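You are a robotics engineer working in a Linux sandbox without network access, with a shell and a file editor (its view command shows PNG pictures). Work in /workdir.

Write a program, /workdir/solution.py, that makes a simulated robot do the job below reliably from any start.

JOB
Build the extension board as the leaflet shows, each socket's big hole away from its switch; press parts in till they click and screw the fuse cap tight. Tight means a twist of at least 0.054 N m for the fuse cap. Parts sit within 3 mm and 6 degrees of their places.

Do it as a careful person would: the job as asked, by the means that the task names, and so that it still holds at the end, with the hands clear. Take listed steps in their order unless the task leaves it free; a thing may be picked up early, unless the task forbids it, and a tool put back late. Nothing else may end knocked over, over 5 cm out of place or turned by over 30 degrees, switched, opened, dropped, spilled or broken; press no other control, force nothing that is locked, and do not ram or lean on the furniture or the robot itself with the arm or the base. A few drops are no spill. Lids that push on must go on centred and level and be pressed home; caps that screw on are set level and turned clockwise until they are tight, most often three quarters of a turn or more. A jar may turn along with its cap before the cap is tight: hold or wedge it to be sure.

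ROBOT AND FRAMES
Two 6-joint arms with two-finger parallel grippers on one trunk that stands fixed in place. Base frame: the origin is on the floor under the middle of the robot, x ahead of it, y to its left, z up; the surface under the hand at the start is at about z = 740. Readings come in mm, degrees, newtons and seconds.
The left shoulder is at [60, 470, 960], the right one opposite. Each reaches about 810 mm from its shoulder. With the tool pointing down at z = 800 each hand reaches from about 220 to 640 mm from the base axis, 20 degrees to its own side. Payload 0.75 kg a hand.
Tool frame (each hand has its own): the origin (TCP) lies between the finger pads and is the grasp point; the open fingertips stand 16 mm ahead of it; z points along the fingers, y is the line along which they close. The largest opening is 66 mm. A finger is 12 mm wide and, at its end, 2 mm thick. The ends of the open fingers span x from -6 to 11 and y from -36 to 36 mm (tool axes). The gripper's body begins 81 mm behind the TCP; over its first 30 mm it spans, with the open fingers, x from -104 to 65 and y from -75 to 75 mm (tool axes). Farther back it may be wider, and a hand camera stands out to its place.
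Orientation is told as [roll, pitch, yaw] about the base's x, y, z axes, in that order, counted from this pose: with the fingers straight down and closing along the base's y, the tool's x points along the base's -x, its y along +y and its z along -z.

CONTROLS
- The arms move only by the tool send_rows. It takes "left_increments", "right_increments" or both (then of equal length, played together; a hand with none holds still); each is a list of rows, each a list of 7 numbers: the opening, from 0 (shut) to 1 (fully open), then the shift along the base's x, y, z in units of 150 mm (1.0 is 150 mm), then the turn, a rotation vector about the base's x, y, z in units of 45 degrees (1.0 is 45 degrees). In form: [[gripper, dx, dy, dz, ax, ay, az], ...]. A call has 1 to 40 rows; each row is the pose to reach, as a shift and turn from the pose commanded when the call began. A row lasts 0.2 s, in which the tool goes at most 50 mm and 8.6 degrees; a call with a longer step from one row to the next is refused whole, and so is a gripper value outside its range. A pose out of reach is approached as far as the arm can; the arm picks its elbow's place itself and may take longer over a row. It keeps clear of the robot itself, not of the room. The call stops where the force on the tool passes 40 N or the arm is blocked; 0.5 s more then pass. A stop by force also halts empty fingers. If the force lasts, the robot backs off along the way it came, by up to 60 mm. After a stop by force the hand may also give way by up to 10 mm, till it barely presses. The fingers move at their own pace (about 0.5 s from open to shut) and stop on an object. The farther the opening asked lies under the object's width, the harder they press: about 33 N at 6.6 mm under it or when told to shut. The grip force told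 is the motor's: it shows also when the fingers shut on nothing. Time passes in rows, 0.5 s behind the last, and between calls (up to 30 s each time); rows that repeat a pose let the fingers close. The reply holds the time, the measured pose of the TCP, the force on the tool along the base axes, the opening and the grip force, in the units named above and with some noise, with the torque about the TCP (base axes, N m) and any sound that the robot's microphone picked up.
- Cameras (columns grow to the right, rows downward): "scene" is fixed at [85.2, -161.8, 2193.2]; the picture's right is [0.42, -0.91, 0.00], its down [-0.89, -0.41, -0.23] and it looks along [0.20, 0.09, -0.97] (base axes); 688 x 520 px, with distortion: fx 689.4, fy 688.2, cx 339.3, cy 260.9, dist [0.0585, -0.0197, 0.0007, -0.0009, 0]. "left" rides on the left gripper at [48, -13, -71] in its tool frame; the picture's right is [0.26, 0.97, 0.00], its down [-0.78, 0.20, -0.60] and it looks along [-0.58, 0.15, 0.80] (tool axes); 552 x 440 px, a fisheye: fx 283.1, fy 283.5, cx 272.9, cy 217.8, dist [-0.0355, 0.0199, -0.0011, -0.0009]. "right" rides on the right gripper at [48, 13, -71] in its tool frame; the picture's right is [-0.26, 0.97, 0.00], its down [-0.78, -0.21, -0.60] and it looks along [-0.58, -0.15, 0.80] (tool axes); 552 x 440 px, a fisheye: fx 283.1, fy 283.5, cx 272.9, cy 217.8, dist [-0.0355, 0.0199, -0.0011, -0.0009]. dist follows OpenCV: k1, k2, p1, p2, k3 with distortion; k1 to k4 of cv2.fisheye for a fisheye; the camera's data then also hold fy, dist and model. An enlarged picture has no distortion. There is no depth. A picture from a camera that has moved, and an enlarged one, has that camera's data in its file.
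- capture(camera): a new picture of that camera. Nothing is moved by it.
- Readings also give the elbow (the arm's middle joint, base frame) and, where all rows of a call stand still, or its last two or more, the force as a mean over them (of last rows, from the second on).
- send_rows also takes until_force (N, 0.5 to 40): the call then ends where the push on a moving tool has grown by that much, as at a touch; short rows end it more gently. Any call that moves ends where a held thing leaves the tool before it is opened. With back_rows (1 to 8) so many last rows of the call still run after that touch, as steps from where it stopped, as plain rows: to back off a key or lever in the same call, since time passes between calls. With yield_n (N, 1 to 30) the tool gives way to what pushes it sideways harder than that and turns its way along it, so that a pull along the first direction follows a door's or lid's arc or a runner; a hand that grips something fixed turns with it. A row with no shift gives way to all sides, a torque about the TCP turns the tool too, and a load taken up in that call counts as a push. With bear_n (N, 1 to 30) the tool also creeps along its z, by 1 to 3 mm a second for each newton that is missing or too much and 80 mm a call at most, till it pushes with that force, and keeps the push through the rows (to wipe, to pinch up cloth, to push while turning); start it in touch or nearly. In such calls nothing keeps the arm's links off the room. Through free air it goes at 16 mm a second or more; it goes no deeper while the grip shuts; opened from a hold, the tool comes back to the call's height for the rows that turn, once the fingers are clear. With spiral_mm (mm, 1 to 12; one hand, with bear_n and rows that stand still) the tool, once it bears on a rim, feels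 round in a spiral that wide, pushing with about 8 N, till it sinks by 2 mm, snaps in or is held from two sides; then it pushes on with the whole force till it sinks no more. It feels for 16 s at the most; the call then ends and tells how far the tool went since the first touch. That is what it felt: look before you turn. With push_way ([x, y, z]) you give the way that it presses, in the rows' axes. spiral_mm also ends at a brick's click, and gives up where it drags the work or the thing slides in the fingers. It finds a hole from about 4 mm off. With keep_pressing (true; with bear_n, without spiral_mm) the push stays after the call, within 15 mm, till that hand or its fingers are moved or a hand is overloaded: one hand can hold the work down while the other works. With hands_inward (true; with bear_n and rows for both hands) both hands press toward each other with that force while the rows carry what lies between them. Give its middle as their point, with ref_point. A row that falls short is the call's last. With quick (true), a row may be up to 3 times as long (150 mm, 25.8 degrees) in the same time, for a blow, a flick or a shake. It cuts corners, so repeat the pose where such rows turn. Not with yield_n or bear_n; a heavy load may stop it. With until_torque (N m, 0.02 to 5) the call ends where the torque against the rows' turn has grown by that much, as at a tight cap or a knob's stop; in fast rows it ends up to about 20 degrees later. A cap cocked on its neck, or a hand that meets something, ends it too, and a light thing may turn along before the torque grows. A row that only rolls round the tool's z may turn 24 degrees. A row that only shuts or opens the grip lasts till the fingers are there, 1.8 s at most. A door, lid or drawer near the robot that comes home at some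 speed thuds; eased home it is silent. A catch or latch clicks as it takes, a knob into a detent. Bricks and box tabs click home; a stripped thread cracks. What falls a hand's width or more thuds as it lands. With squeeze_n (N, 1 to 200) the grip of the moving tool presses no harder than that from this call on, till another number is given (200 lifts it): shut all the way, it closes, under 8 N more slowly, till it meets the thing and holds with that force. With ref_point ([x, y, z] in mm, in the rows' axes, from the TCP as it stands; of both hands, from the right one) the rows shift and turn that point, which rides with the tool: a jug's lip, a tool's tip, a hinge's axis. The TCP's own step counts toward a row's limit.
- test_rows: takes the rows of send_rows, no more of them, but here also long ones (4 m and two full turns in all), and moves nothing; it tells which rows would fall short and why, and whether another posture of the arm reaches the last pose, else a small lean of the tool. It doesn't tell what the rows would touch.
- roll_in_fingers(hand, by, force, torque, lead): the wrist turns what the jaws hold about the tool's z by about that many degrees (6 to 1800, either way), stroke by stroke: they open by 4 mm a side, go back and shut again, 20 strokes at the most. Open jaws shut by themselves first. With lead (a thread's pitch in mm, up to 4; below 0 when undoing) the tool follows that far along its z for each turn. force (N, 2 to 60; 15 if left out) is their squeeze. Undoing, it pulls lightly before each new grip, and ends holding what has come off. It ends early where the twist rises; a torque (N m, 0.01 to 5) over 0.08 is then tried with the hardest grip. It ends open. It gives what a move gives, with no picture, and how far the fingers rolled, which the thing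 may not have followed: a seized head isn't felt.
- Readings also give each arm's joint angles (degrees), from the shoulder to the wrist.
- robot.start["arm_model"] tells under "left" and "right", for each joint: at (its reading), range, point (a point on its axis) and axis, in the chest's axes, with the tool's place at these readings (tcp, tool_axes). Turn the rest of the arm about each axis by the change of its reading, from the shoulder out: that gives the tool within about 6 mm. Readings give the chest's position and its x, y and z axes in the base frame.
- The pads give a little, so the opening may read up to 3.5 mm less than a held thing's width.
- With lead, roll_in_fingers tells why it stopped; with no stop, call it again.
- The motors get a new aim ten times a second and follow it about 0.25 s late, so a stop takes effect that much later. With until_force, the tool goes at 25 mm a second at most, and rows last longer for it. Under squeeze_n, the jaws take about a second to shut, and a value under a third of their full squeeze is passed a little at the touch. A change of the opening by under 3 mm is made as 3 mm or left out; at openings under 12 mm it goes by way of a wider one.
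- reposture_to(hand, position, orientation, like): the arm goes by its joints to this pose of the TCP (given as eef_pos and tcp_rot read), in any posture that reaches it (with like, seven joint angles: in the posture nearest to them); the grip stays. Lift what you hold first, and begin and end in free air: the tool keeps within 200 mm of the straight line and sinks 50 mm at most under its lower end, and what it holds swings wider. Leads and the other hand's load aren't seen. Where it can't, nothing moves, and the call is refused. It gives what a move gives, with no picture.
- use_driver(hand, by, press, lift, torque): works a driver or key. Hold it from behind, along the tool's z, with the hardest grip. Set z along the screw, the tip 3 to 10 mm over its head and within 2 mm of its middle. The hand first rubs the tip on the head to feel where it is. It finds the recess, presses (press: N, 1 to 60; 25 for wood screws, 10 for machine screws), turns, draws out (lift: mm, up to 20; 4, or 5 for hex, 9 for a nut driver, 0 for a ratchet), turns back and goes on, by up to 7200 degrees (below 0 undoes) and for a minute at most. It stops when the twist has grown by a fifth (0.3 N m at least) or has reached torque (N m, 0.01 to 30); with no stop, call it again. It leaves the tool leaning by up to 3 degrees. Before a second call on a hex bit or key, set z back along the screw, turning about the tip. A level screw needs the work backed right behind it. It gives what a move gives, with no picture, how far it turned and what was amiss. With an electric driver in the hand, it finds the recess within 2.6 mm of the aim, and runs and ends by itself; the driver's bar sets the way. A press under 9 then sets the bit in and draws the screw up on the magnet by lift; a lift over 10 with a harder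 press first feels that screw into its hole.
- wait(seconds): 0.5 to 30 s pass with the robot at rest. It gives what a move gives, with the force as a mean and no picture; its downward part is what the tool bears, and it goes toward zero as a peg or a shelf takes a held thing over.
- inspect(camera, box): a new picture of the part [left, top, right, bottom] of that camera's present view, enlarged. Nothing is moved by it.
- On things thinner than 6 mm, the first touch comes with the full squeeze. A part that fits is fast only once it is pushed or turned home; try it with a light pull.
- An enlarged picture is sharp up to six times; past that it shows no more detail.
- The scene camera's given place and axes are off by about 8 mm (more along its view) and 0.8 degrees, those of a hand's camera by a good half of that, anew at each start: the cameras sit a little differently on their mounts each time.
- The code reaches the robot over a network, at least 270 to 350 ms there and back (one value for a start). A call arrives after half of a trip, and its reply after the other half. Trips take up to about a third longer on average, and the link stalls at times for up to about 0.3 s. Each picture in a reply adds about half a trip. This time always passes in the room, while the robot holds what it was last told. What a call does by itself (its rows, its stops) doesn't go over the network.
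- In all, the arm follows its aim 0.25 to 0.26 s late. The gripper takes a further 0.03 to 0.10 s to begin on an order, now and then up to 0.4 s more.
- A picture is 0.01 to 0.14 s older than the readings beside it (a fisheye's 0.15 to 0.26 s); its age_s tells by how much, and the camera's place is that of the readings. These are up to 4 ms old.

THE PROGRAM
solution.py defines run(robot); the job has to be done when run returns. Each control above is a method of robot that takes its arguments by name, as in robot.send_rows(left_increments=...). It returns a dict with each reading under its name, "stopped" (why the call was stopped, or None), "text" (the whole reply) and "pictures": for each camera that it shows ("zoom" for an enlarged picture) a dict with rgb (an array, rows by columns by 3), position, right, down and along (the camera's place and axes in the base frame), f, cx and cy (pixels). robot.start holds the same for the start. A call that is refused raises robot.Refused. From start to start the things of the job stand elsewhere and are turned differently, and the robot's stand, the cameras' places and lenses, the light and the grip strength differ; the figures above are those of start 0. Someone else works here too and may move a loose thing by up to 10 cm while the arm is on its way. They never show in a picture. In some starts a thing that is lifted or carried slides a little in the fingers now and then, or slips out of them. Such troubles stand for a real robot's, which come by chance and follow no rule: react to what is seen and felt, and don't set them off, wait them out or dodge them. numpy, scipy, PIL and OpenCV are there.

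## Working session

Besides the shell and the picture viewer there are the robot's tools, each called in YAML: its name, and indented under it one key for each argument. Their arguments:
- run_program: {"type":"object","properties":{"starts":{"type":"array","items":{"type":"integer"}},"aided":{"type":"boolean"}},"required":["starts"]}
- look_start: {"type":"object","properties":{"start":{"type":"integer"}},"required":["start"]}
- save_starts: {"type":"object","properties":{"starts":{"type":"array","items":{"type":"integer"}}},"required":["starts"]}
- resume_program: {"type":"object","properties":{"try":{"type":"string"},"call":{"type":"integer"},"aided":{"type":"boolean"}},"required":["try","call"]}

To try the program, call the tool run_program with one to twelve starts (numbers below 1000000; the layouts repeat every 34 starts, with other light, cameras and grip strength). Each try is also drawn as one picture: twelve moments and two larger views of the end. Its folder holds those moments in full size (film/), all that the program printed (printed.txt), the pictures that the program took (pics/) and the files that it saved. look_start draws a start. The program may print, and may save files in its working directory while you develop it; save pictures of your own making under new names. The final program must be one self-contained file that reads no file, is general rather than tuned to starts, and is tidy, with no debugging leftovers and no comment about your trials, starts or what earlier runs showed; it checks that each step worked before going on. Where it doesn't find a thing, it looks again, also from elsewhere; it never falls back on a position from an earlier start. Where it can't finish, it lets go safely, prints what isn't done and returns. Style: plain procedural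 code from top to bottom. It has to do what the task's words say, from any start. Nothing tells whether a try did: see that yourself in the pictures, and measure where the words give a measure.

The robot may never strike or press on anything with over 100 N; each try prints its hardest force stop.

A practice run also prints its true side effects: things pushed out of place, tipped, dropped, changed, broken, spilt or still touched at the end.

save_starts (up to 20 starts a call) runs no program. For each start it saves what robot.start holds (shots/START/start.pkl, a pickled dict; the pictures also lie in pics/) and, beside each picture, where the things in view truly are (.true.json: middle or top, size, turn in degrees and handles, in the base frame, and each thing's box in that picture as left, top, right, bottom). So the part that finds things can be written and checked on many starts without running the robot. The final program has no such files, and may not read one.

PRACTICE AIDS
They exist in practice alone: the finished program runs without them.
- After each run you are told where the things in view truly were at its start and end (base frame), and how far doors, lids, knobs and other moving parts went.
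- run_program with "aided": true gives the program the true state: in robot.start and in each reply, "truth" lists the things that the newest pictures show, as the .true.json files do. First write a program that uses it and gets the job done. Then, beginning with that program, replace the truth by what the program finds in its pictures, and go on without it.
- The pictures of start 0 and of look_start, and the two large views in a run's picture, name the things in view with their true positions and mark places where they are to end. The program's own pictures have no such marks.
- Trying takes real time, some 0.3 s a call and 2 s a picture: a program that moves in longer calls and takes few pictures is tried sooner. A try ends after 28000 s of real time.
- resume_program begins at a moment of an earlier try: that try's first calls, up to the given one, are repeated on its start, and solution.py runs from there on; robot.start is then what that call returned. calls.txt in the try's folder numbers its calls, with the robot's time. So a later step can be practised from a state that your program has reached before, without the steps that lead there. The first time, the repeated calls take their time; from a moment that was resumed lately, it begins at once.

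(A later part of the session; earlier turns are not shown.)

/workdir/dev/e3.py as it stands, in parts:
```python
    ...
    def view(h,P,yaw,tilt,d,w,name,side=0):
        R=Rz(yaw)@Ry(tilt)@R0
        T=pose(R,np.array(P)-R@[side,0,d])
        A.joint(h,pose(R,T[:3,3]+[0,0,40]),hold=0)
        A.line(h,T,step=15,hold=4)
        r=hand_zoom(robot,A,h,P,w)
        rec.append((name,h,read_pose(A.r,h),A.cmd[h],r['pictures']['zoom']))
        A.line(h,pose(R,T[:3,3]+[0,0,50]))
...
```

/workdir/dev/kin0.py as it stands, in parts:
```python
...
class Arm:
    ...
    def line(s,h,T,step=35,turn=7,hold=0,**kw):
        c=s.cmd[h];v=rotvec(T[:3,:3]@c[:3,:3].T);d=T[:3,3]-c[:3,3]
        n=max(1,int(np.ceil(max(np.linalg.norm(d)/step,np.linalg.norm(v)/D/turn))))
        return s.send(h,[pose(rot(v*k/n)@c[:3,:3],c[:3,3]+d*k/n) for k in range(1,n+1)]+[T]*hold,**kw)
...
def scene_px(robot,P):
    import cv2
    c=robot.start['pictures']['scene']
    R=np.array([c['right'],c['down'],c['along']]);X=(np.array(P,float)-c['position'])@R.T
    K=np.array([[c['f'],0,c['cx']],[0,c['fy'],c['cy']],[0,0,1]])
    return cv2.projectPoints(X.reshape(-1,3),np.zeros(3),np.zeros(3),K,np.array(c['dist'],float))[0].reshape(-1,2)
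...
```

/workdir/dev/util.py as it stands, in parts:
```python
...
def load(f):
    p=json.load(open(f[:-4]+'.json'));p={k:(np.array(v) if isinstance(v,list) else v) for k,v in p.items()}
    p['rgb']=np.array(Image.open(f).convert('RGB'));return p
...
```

View /workdir/v/a.png

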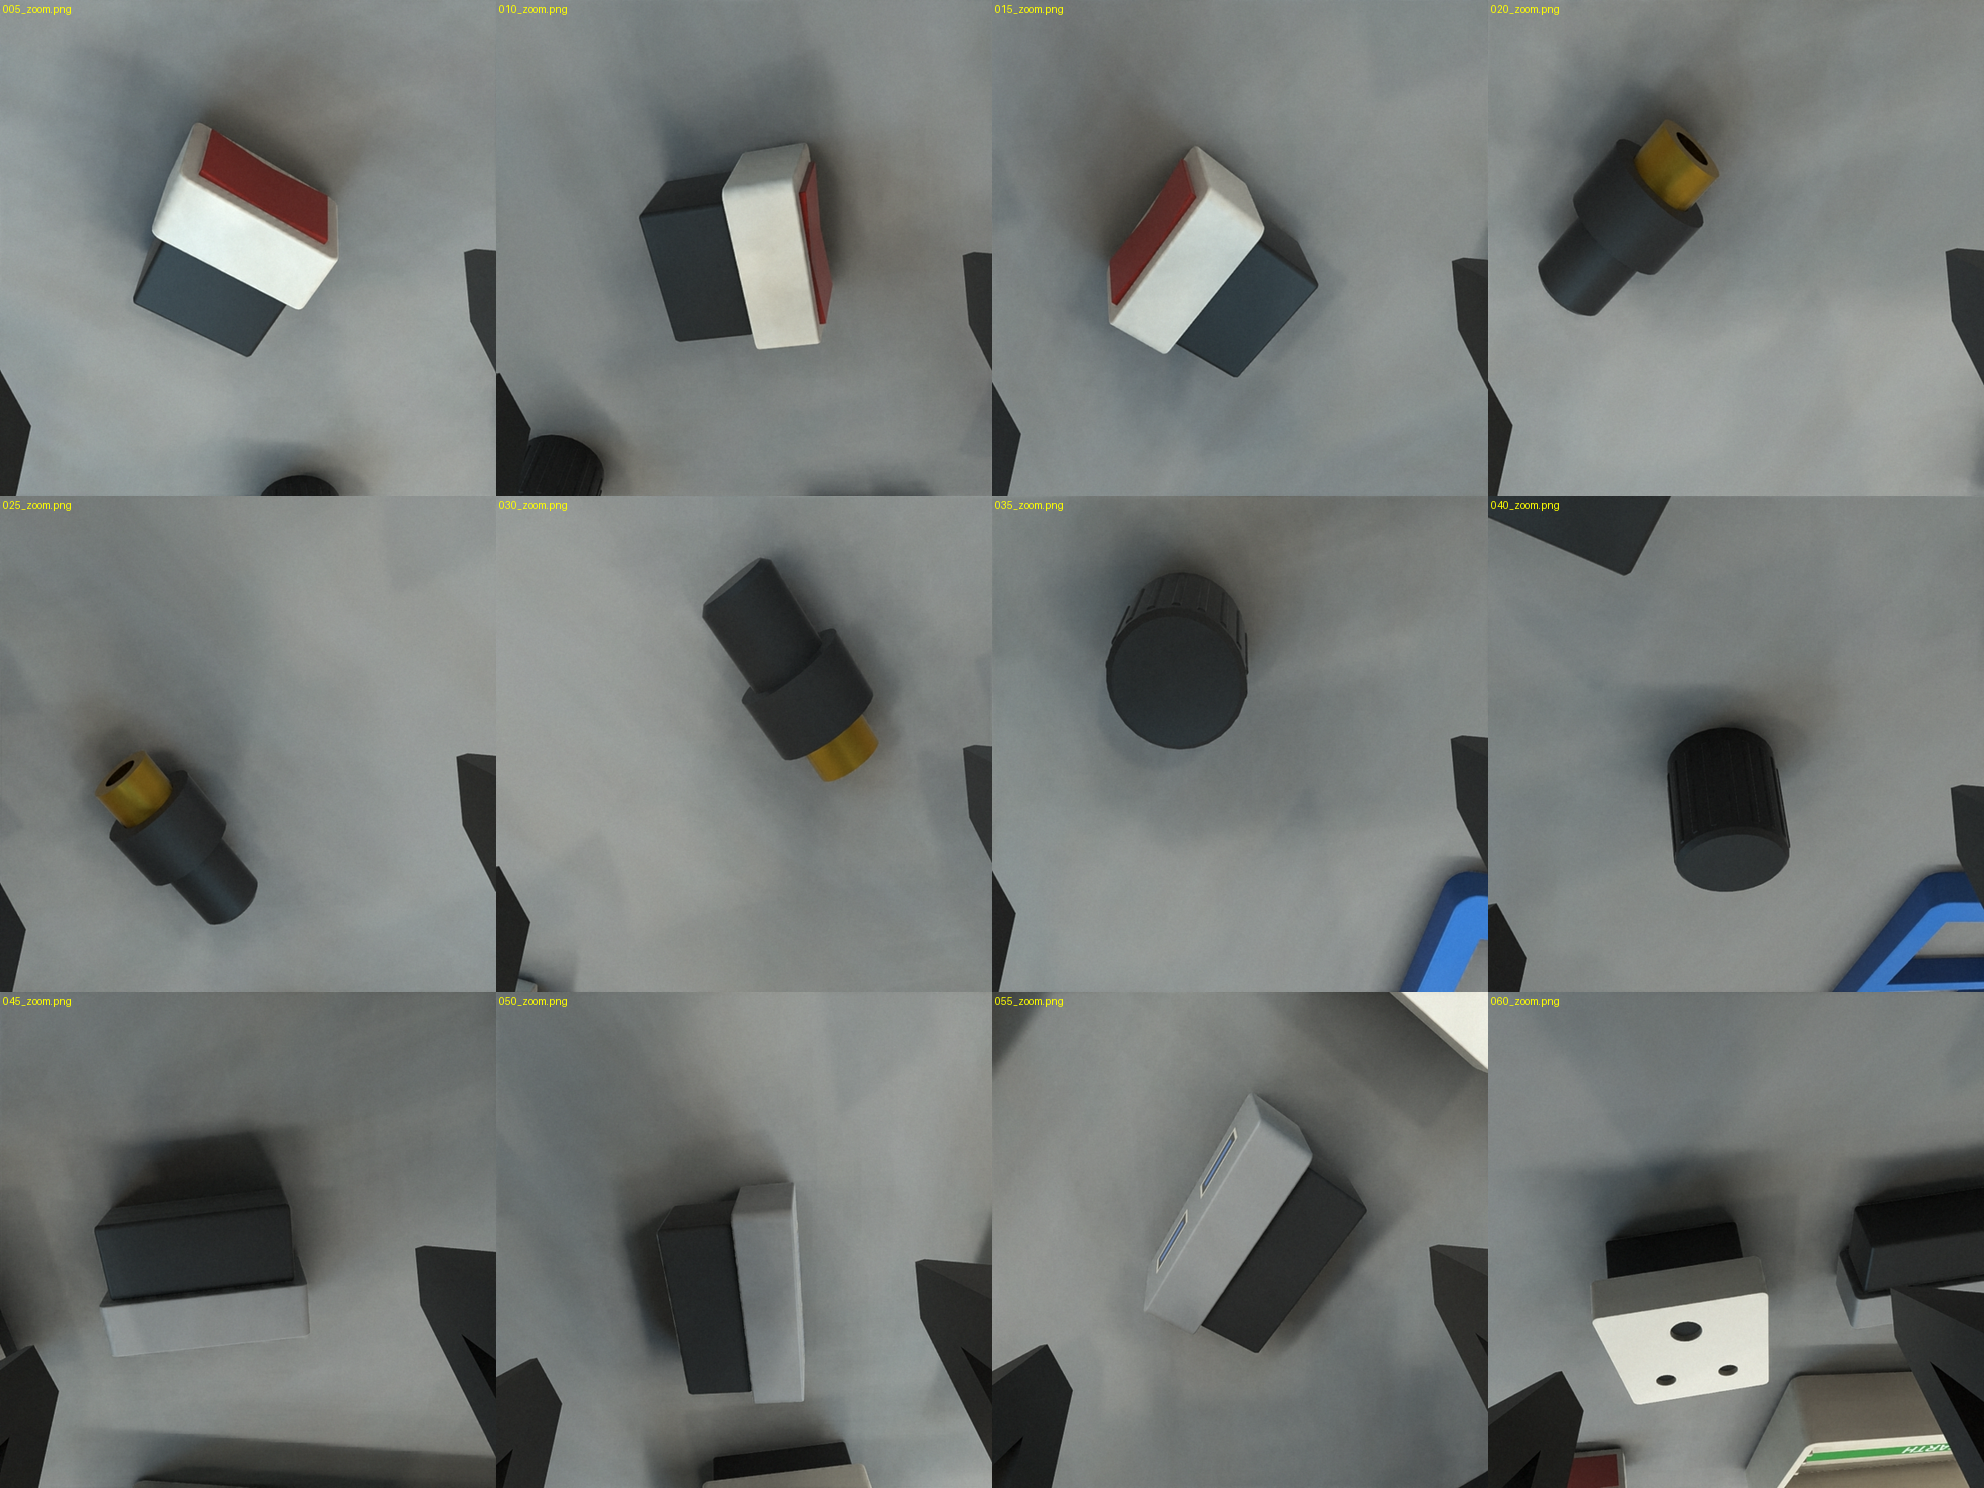

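View /workdir/v/b.png

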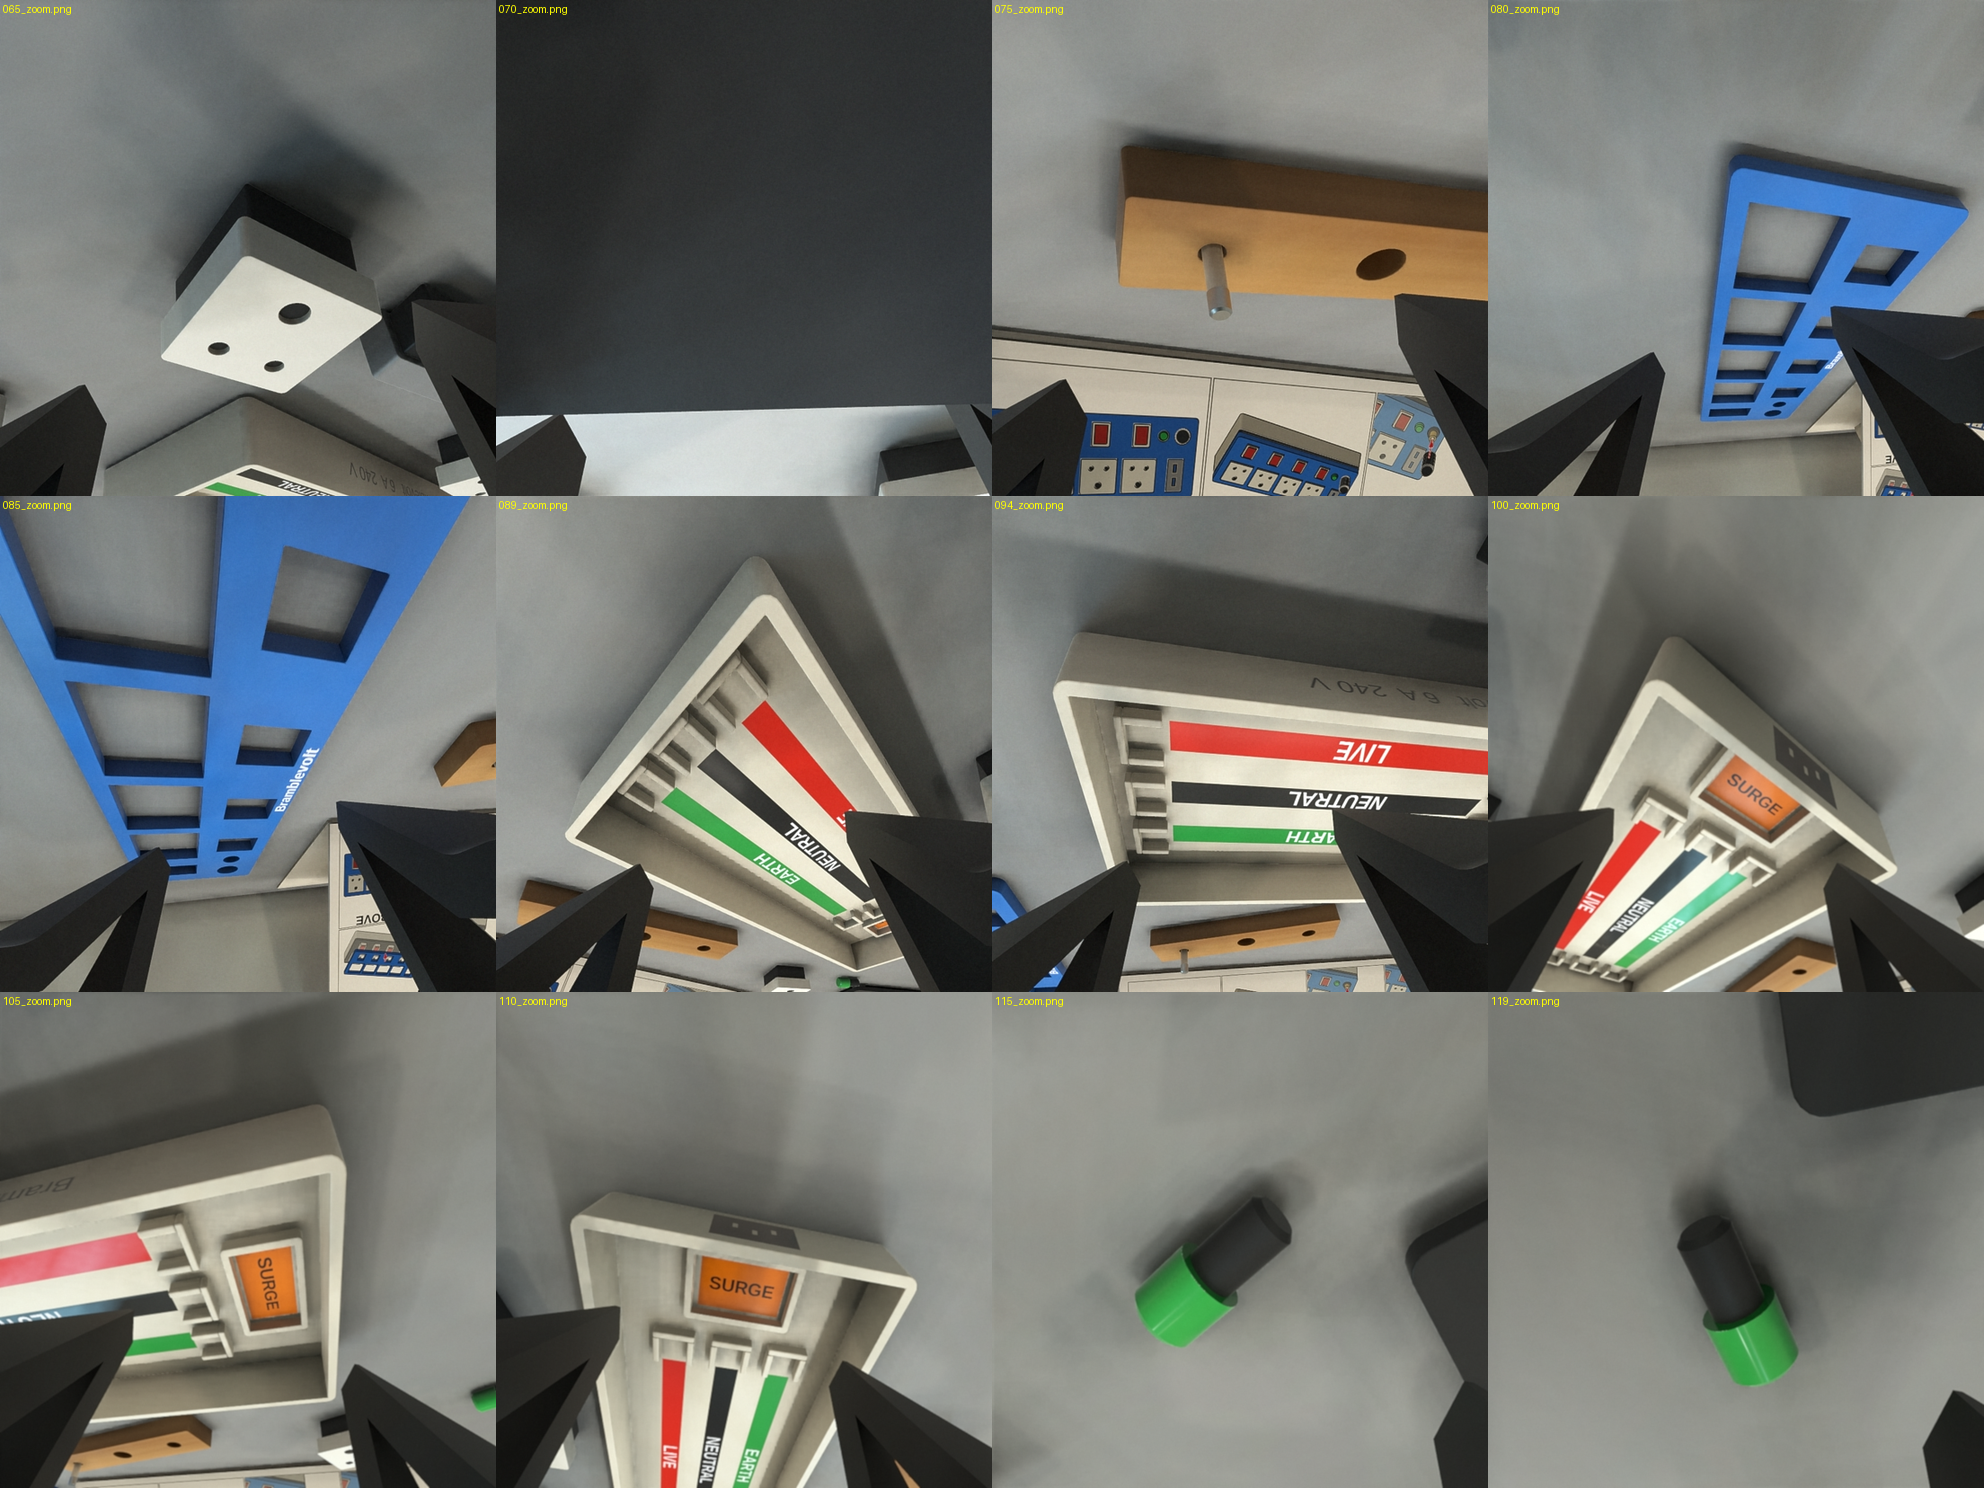

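View /workdir/v/c.png

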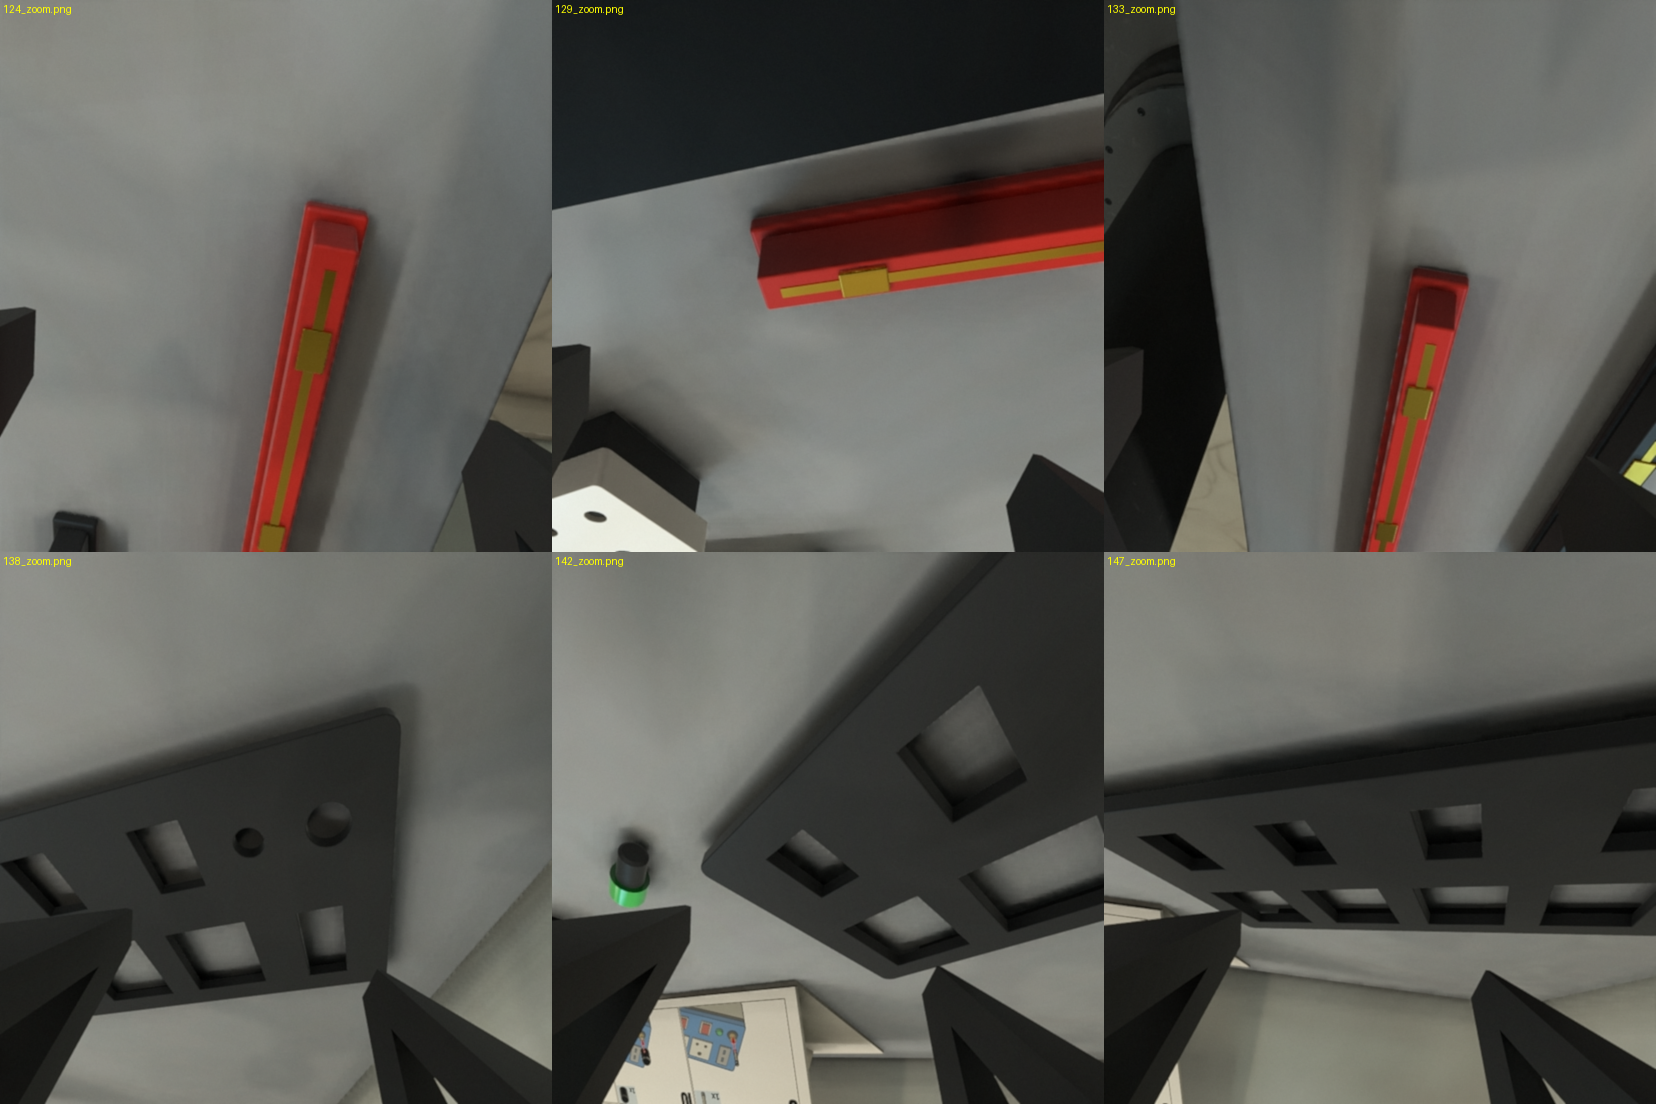

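```bash
cd /workdir; mkdir -p src; cat > src/00_base.py <<'EOF'
"""Builds the extension board with two arms.

Every part is found by fitting a small solid model to enlarged pictures. The scene camera
gives the map of the table; the hand cameras guide each grasp and each insertion.
Lengths are in mm, angles in degrees, and poses are 4 x 4 matrices in the base frame.
"""
import cv2
import numpy as np
from scipy.spatial.transform import Rotation

cv2.setNumThreads(1)

DEG = np.pi / 180
TABLE = 740.0
HANDS = ("left", "right")
UP = np.array([0.0, 0.0, 1.0])


# ---------------------------------------------------------------- poses

def rot(vector):
    """Rotation matrix of a rotation vector in degrees."""
    return cv2.Rodrigues(np.asarray(vector, float) * DEG)[0]


def rotvec(R):
    return Rotation.from_matrix(R).as_rotvec() / DEG


def rx(angle):
    return rot((angle, 0, 0))


def ry(angle):
    return rot((0, angle, 0))


def rz(angle):
    return rot((0, 0, angle))


def pose(R=np.eye(3), p=(0, 0, 0)):
    T = np.eye(4)
    T[:3, :3], T[:3, 3] = R, p
    return T


def at(x, y, z, yaw=0.0):
    return pose(rz(yaw), (x, y, z))


def inv(T):
    return pose(T[:3, :3].T, -T[:3, :3].T @ T[:3, 3])


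def apply(T, points):
    return np.asarray(points, float) @ T[:3, :3].T + T[:3, 3]


def shifted(T, shift):
    return pose(T[:3, :3], T[:3, 3] + shift)


def raised(T, height):
    return shifted(T, UP * height)


def nudged(T, twist):
    """T shifted by twist[:3] and turned about its own origin by twist[3:], in base axes."""
    return pose(rot(twist[3:]) @ T[:3, :3], T[:3, 3] + twist[:3])


def twist_to(A, B):
    """The twist that nudges A onto B."""
    return np.r_[B[:3, 3] - A[:3, 3], rotvec(B[:3, :3] @ A[:3, :3].T)]


def norm(vector):
    return float(np.linalg.norm(vector))


def angle_between(a, b):
    return np.arctan2(norm(np.cross(a, b)), np.dot(a, b)) / DEG


def wrap(angle):
    return (angle + 180) % 360 - 180


def heading(vector):
    return np.arctan2(vector[1], vector[0]) / DEG


def lever(offset):
    """Carries a twist about one point over to a point that lies at this offset from it."""
    L = np.eye(6)
    L[:3, 3:] = np.cross(np.eye(3), offset).T * DEG
    return L


def spread(shift, turn):
    """Covariance of a pose from the standard deviations of its shift and its turn."""
    return np.diag(np.r_[np.broadcast_to(shift, 3), np.broadcast_to(turn, 3)] ** 2.0)


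EOF
cat > src/20_vision.py <<'EOF'
# ---------------------------------------------------------------- drawing and fitting models

def project(picture, points):
    """Pixels and depths of points in the base frame."""
    X = apply(inv(picture["pose"]), points)
    depth = np.maximum(X[..., 2], 1e-3)
    return picture["f"] * X[..., :2] / depth[..., None] + picture["centre"], X[..., 2]


def clip_near(ring):
    """The part of a polygon (camera frame) that lies in front of the camera."""
    ahead = ring[:, 2] > NEAR
    if ahead.all() or not ahead.any():
        return ring[ahead]
    kept = []
    for a, b in zip(ring, np.roll(ring, -1, 0)):
        if a[2] > NEAR:
            kept.append(a)
        if (a[2] > NEAR) != (b[2] > NEAR):
            kept.append(a + (b - a) * (NEAR - a[2]) / (b[2] - a[2]))
    return np.array(kept)


def draw(picture, things, window):
    """Draws (model, pose) pairs: the inverse depth and the face number of each pixel.

    Also gives the colour, the thing and the surface of each face; face 0 is the background.
    """
    x0, y0, x1, y1 = window
    f, centre = picture["f"], picture["centre"] - (x0, y0)
    size = np.array([x1 - x0, y1 - y0])
    nearness = np.zeros(size[::-1], np.float32)
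    faces = np.zeros(size[::-1], np.int32)
    ray_x, ray_y = ((np.arange(size[k], dtype=np.float32) - np.float32(centre[k])) / np.float32(f)
                    for k in (0, 1))
    colours, owners, surfaces = [COLOURS["table"][None]], [[-1]], [[-1]]
    first = 1
    for number, (model, T) in enumerate(things):
        M = inv(picture["pose"]) @ T
        X = apply(M, model["points"])
        normals = model["normals"] @ M[:3, :3].T
        starts = model["starts"]
        offsets = np.sum(normals * X[starts], 1)
        pixels = f * X[:, :2] / np.maximum(X[:, 2:], NEAR) + centre
        low, high = np.minimum.reduceat(pixels, starts), np.maximum.reduceat(pixels, starts)
        cut = np.minimum.reduceat(X[:, 2], starts) <= NEAR
        shown = (offsets < -0.02) & (np.maximum.reduceat(X[:, 2], starts) > NEAR)
        shown &= cut | ((high > 0).all(1) & (low < size).all(1))
        for k in np.flatnonzero(shown):
            if cut[k]:
                rings = [clip_near(X[ring]) for ring in model["rings"][k]]
                rings = [f * ring[:, :2] / ring[:, 2:] + centre for ring in rings if len(ring)]
                low[k], high[k] = rings[0].min(0), rings[0].max(0)
            else:
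                rings = [pixels[ring] for ring in model["rings"][k]]
            left, top = max(int(low[k, 0]), 0), max(int(low[k, 1]), 0)
            right, bottom = min(int(high[k, 0]) + 2, size[0]), min(int(high[k, 1]) + 2, size[1])
            if right <= left or bottom <= top:
                continue
            mask = np.zeros((bottom - top, right - left), np.uint8)
            cv2.fillPoly(mask, [np.rint((ring - (left, top)) * 16).astype(np.int32) for ring in rings],
                         1, shift=4)
            a, b, c = (normals[k] / offsets[k]).astype(np.float32)
            plane = (a * ray_x[left:right] + c) + (b * ray_y[top:bottom, None])
            np.minimum(plane, np.float32(1 / max(X[model["rings"][k][0], 2].min(), NEAR)), out=plane)
            front = mask.view(bool) & (plane > nearness[top:bottom, left:right])
            np.copyto(nearness[top:bottom, left:right], plane, where=front)
            np.copyto(faces[top:bottom, left:right], first + k, where=front)
        light = 0.62 + 0.38 * np.maximum(model["normals"] @ T[2, :3], -0.3)
        colours.append(model["colours"] * light[:, None])
        owners.append(np.full(len(starts), number))
        surfaces.append(model["surfaces"] + first)
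        first += len(starts)
    return nearness, faces, np.vstack(colours), np.concatenate(owners), np.concatenate(surfaces)


def model_edges(picture, model, T, others=(), margin=0, count=500):
    """Points on the edges of a model that the picture should show, given what hides them.

    Gives the points (model frame), the edges' normals in the picture and the colours on the
    side that each normal points away from and toward.
    """
    height, width = picture["rgb"].shape[:2]
    pixels, depth = project(picture, apply(T, model["points"]))
    low, high = np.array([-margin, -margin]), np.array([width + margin, height + margin])
    if depth.min() > NEAR:
        low, high = np.maximum(low, pixels.min(0) - 8), np.minimum(high, pixels.max(0) + 8)
    if (high - low < 12).any() or depth.max() < NEAR:
        return None
    window = (*low.astype(int), *high.astype(int))
    nearness, faces, colours, owners, surfaces = draw(picture, [(model, T), *others], window)
    surface = surfaces[faces]
    border = np.zeros(surface.shape, bool)
    border[:, :-1] = surface[:, 1:] != surface[:, :-1]
    across = np.zeros(surface.shape, bool)
    across[:-1] = surface[1:] != surface[:-1]
    border |= across
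    border[:5], border[-5:], border[:, :5], border[:, -5:] = False, False, False, False
    v, u = np.nonzero(border)
    v2, u2 = v + across[v, u], u + ~across[v, u]
    second = nearness[v2, u2] > nearness[v, u]
    v, v2, u, u2 = (np.where(second, b, a) for a, b in ((v, v2), (v2, v), (u, u2), (u2, u)))
    own = np.flatnonzero(owners[faces[v, u]] == 0)
    own = np.random.default_rng(0).permutation(own)[:3 * count]
    if len(own) < 10:
        return None
    v, u, v2, u2 = v[own], u[own], v2[own], u2[own]
    dy, dx = (grid.ravel() for grid in np.mgrid[-4:5, -4:5])
    weights = np.exp(-(dx ** 2 + dy ** 2) / 10.0)
    patch = surface[v[:, None] + dy.clip(-3, 3), u[:, None] + dx.clip(-3, 3)]
    inner, outer = patch == surface[v, u][:, None], patch == surface[v2, u2][:, None]
    normals = ((outer * 1.0 - inner) * weights) @ np.c_[dx, dy]
    length = np.linalg.norm(normals, axis=1)
    normals /= length[:, None] + 1e-9
    sides = []
    for way in (-2, 2):
        sides.append(faces[np.rint(v + way * normals[:, 1]).astype(int),
                           np.rint(u + way * normals[:, 0]).astype(int)])
    inside, outside = colours[sides[0]], colours[sides[1]]
    contrast = np.linalg.norm(outside - inside, axis=1) / np.linalg.norm(outside + inside + 30, axis=1)
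    keep = np.flatnonzero((length > 12) & (contrast > 0.07))[:count]
    if len(keep) < 10:
        return None
    rays = np.c_[(np.c_[u, v] + window[:2] - picture["centre"]) / picture["f"], np.ones(len(u))]
    points = apply(inv(T) @ picture["pose"], rays[keep] / nearness[v, u][keep, None])
    return {"points": points, "normals": normals[keep], "inside": inside[keep], "outside": outside[keep],
            "length": len(keep) * border.sum() / len(own)}


def sample(image, pixels):
    pixels = pixels.astype(np.float32)
    return cv2.remap(image, pixels[..., 0], pixels[..., 1], cv2.INTER_LINEAR,
                     borderMode=cv2.BORDER_REPLICATE)


def edge_strength(before, after, edges):
    """How much a step from one colour to another is like the expected one, from 0 to 1."""
    expected = (edges["outside"] - edges["inside"]) @ OPPONENT
    expected /= np.linalg.norm(expected, axis=1, keepdims=True)
    step = (after - before) @ OPPONENT
    along = np.maximum(np.einsum("nkc,nc->nk", step, expected.astype(np.float32)), 0)
    size = np.linalg.norm(step, axis=2) + 1e-3
    relative = along * (along / size) ** 2 / ((before + after).mean(2) + 40)
    return relative / (relative + 0.06), along


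def find_edges(picture, edges, pixels, reach):
    """The best matching edge along each normal: its offset in pixels and its strength."""
    steps = np.arange(-reach - 2, reach + 3)
    profile = sample(picture["smooth"], pixels[:, None] + edges["normals"][:, None] * steps[:, None])
    strength, slope = edge_strength(profile[:, :-2], profile[:, 2:], edges)
    peak = (slope[:, 1:-1] >= slope[:, :-2]) & (slope[:, 1:-1] > slope[:, 2:])
    merit = strength[:, 1:-1] * peak * np.exp(-0.7 * (steps[2:-2] / reach) ** 2)
    best = merit.argmax(1)
    rows = np.arange(len(best))
    a, b, c = (slope[rows, best + k] for k in range(3))
    offset = best - reach + 0.5 * (a - c) / np.minimum(a - 2 * b + c, -1e-6)
    height, width = picture["rgb"].shape[:2]
    seen = ((pixels > 3) & (pixels < (width - 4, height - 4))).all(1)
    found = seen & (merit[rows, best] > 0.1)
    return np.where(found, offset, 99.0), np.where(found, strength[rows, best + 1], 0.0), seen


def pixel_motion(picture, T, points):
    """Pixels of model points, and how they move with a twist of the model."""
    arms = points @ T[:3, :3].T
    pixels, depth = project(picture, arms + T[:3, 3])
    axes = picture["pose"][:3, :3].T
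    slopes = (pixels - picture["centre"]) / picture["f"]
    by_shift = (axes[:2] - slopes[:, :, None] * axes[2]) * (picture["f"] / depth)[:, None, None]
    return pixels, np.concatenate([by_shift, np.cross(arms[:, None], by_shift) * DEG], 2)


def refine(picture, model, T, prior, covariance, others=(), reaches=(12, 6, 3)):
    """Moves a model onto its edges in the picture; the prior holds what they leave open."""
    stiffness = np.linalg.inv(covariance)
    for reach in reaches:
        edges = model_edges(picture, model, T, others)
        if edges is None:
            return None
        for cutoff in np.geomspace(reach + 1, reach / 2 + 0.5, 5):
            pixels, motion = pixel_motion(picture, T, edges["points"])
            offset, strength, seen = find_edges(picture, edges, pixels, reach)
            J = np.einsum("nk,nkj->nj", edges["normals"], motion)
            weight = strength * np.maximum(1 - (offset / cutoff) ** 2, 0) ** 2
            weight *= min(1, 150 / len(weight)) / (0.3 * reach) ** 2
            information = J.T @ (J * weight[:, None]) + stiffness
            T = nudged(T, np.linalg.solve(information, J.T @ (weight * offset)
                                          + stiffness @ twist_to(T, prior)))
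    pixels = project(picture, apply(T, edges["points"]))[0]
    offset, strength, seen = find_edges(picture, edges, pixels, 3)
    matched = (np.abs(offset) < 1.6) * np.minimum(strength / 0.35, 1)
    return {"pose": T, "covariance": np.linalg.inv(information), "length": edges["length"],
            "score": matched.sum() / max(seen.sum(), 10), "edges": edges, "matched": matched}


EOF
cat > src/10_shapes.py <<'EOF'
# ---------------------------------------------------------------- solid models

NEAR = 12.0
COLOURS = {name: np.array(rgb, float) for name, rgb in {
    "table": (125, 125, 123), "white": (225, 223, 213), "ivory": (205, 200, 186),
    "grey": (135, 138, 143), "dark": (48, 50, 53), "black": (28, 28, 28), "steel": (170, 168, 165),
    "red": (200, 38, 35), "rocker": (165, 40, 38), "green": (50, 160, 65), "blue": (55, 115, 205),
    "orange": (230, 120, 35), "brass": (150, 115, 25), "wood": (190, 135, 80)}.items()}
OPPONENT = np.array([[0.58, 1.0, 0.6], [0.58, -1.0, 0.6], [0.58, 0.0, -1.2]], np.float32)


def rectangle(length, width, x=0.0, y=0.0, radius=0.0):
    corners = []
    for k, (sx, sy) in enumerate(((1, 1), (-1, 1), (-1, -1), (1, -1))):
        for angle in np.linspace(0, 90, 4 if radius > 2 else 2) if radius else (0,):
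            corners.append((x + sx * (length / 2 - radius) + radius * np.cos((90 * k + angle) * DEG),
                            y + sy * (width / 2 - radius) + radius * np.sin((90 * k + angle) * DEG)))
    return np.array(corners)


def circle(diameter, x=0.0, y=0.0):
    angles = np.arange(24) * 15 * DEG
    return np.c_[np.cos(angles), np.sin(angles)] * diameter * 0.503 + (x, y)


def level(outline, z):
    return np.c_[outline, np.full(len(outline), z)]


def patch(outline, z, colour):
    """A printed mark: one face that looks upward. A face is (rings, colour, starts a surface)."""
    return [([level(outline, z + 0.1)], colour, True)]


def walls(low, high, colour):
    """The faces between two rings; those that meet at a slight angle make one surface."""
    faces = []
    for k in range(len(low)):
        j = (k + 1) % len(low)
        corner = angle_between(low[k] - low[k - 1], low[j] - low[k]) > 35
        faces.append(([np.array([low[k], low[j], high[j], high[k]])], colour, corner or k == 0))
    return faces


def prism(outline, bottom, top, colour, holes=()):
    rings = [outline] + [hole[::-1] for hole in holes]
    faces = [([level(ring, top) for ring in rings], colour, True),
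             ([level(ring[::-1], bottom) for ring in rings], colour, True)]
    for ring in rings:
        faces += walls(level(ring, bottom), level(ring, top), colour)
    return faces


def placed(faces, T):
    return [([apply(T, ring) for ring in rings], colour, new) for rings, colour, new in faces]


def solid(faces):
    """Packs faces into the arrays that are drawn."""
    points, slices, normals, count = [], [], [], 0
    for rings, _, _ in faces:
        normal = np.cross(rings[0], np.roll(rings[0], -1, 0)).sum(0)
        normals.append(normal / norm(normal))
        slices.append([])
        for ring in rings:
            slices[-1].append(slice(count, count + len(ring)))
            points.append(ring)
            count += len(ring)
    return {"points": np.vstack(points), "rings": slices, "normals": np.array(normals),
            "starts": np.array([rings[0].start for rings in slices]),
            "colours": np.array([COLOURS[colour] for _, colour, _ in faces]),
            "surfaces": np.cumsum([new for _, _, new in faces]) - 1}


EOF
cat > dev/vutil.py <<'EOF'
import json,sys,pickle,time
from PIL import Image
import os,glob
for f in sorted(glob.glob('/workdir/src/[0-9]*.py')):
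    exec(compile(open(f).read(),f,'exec'))
np.set_printoptions(precision=2,suppress=True,linewidth=200)
def mkpic(p):
    rgb=p['rgb']
    return {'rgb':rgb,'f':p['f'],'centre':np.array([p['cx'],p['cy']])-0.5,'smooth':cv2.GaussianBlur(rgb.astype(np.float32),(0,0),1.0),
      'pose':pose(Rotation.from_matrix(np.array([p['right'],p['down'],p['along']]).T).as_matrix(),p['position'])}
def loadpic(f):
    p=json.load(open(f[:-4]+'.json'));p['rgb']=np.array(Image.open(f).convert('RGB'));return mkpic(p)
def overlay(pic,fits,gamma=.7):
    im=(255*(pic['rgb']/255.)**gamma).astype(np.uint8)
    for r in fits:
        if r is None: continue
        px=project(pic,apply(r['pose'],r['edges']['points']))[0]
        for (u,v),m in zip(px,r['matched']):
            cv2.circle(im,(int(round(u)),int(round(v))),1,(0,255,0) if m>.5 else (255,0,255),-1)
    return im
def wire(pic,things,gamma=.7,im=None,col=(255,255,0)):
    if im is None: im=(255*(pic['rgb']/255.)**gamma).astype(np.uint8)
    h,w=im.shape[:2]
    n,f,c,o,s=draw(pic,things,(0,0,w,h));s=s[f]
    e=np.zeros((h,w),bool);e[:,:-1]|=s[:,1:]!=s[:,:-1];e[:-1]|=s[1:]!=s[:-1]
    im[e]=col;return im
def rectify(pic,T,z,ra,rb,s,grid=10,gamma=.7):
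    A,B=np.meshgrid(np.arange(ra[0],ra[1],1/s),np.arange(rb[1],rb[0],-1/s))
    uv=project(pic,apply(T,np.stack([A,B,np.full(A.shape,z)],-1)))[0].astype(np.float32)
    im=cv2.remap(pic['rgb'],uv[...,0],uv[...,1],cv2.INTER_CUBIC)
    im=(255*(im/255.)**gamma).astype(np.uint8)
    if grid:
        ov=im.copy()
        for x in range(int(np.ceil(ra[0]/grid))*grid,ra[1],grid):
            cv2.line(ov,(int((x-ra[0])*s),0),(int((x-ra[0])*s),9999),(0,255,255),1);cv2.putText(im,str(x),(int((x-ra[0])*s),10),0,.3,(255,255,0))
        for y in range(int(np.ceil(rb[0]/grid))*grid,rb[1],grid):
            cv2.line(ov,(0,int((rb[1]-y)*s)),(9999,int((rb[1]-y)*s)),(0,255,255),1);cv2.putText(im,str(y),(0,int((rb[1]-y)*s)),0,.3,(255,255,0))
        im=cv2.addWeighted(im,.75,ov,.25,0)
    return im
def grid(ims,cols,out,scale=1):
    h=max(i.shape[0] for i in ims);w=max(i.shape[1] for i in ims);rows=(len(ims)+cols-1)//cols
    M=np.zeros((h*rows,w*cols,3),np.uint8)
    for j,i in enumerate(ims): M[j//cols*h:j//cols*h+i.shape[0],j%cols*w:j%cols*w+i.shape[1]]=i
    if scale!=1: M=cv2.resize(M,None,fx=scale,fy=scale,interpolation=cv2.INTER_AREA)
    Image.fromarray(M).save(out)
EOF
cat > dev/t1.py <<'EOF'
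exec(open('dev/vutil.py').read())
shell=solid(prism(rectangle(268,112,radius=5),0,34,'ivory',[rectangle(260,104)]))
frame=solid(prism(rectangle(268,112,radius=5),4,11,'dark'))
P='runs/005_start0/pics/'
ims=[]
for f,m,T,z in [('014_zoom.png',shell,at(438,24,740,-91),4),('026_zoom.png',shell,at(438,24,740,-91),4),('028_zoom.png',frame,at(564,444,740,-69),11),('029_zoom.png',frame,at(564,444,740,-69),11)]:
    pic=loadpic(P+f);t=time.time()
    r=refine(pic,m,T,T,spread(20,2),reaches=(60,40,20,10,5,3))
    print(twist_to(T,r['pose']),r['score'],time.time()-t)
    ims.append(rectify(pic,r['pose'],z,(-140,140),(-62,62),3.5))
grid(ims,2,'v/a.png')
EOF
python3 dev/t1.py
```

```text
[ 10.51 -11.42 -23.94   0.67  -1.52   1.17] 0.9258681640625 0.13907861709594727
[  6.6  -13.8  -12.36  -0.69   0.27   0.78] 0.998 0.14993619918823242
[  4.74  -9.74 -26.67  -0.86   0.07   0.78] 0.92371142578125 0.1383194923400879
[  2.17   7.59 -36.35  -0.94  -0.47   0.63] 0.7598507690429688 0.14311504364013672
```

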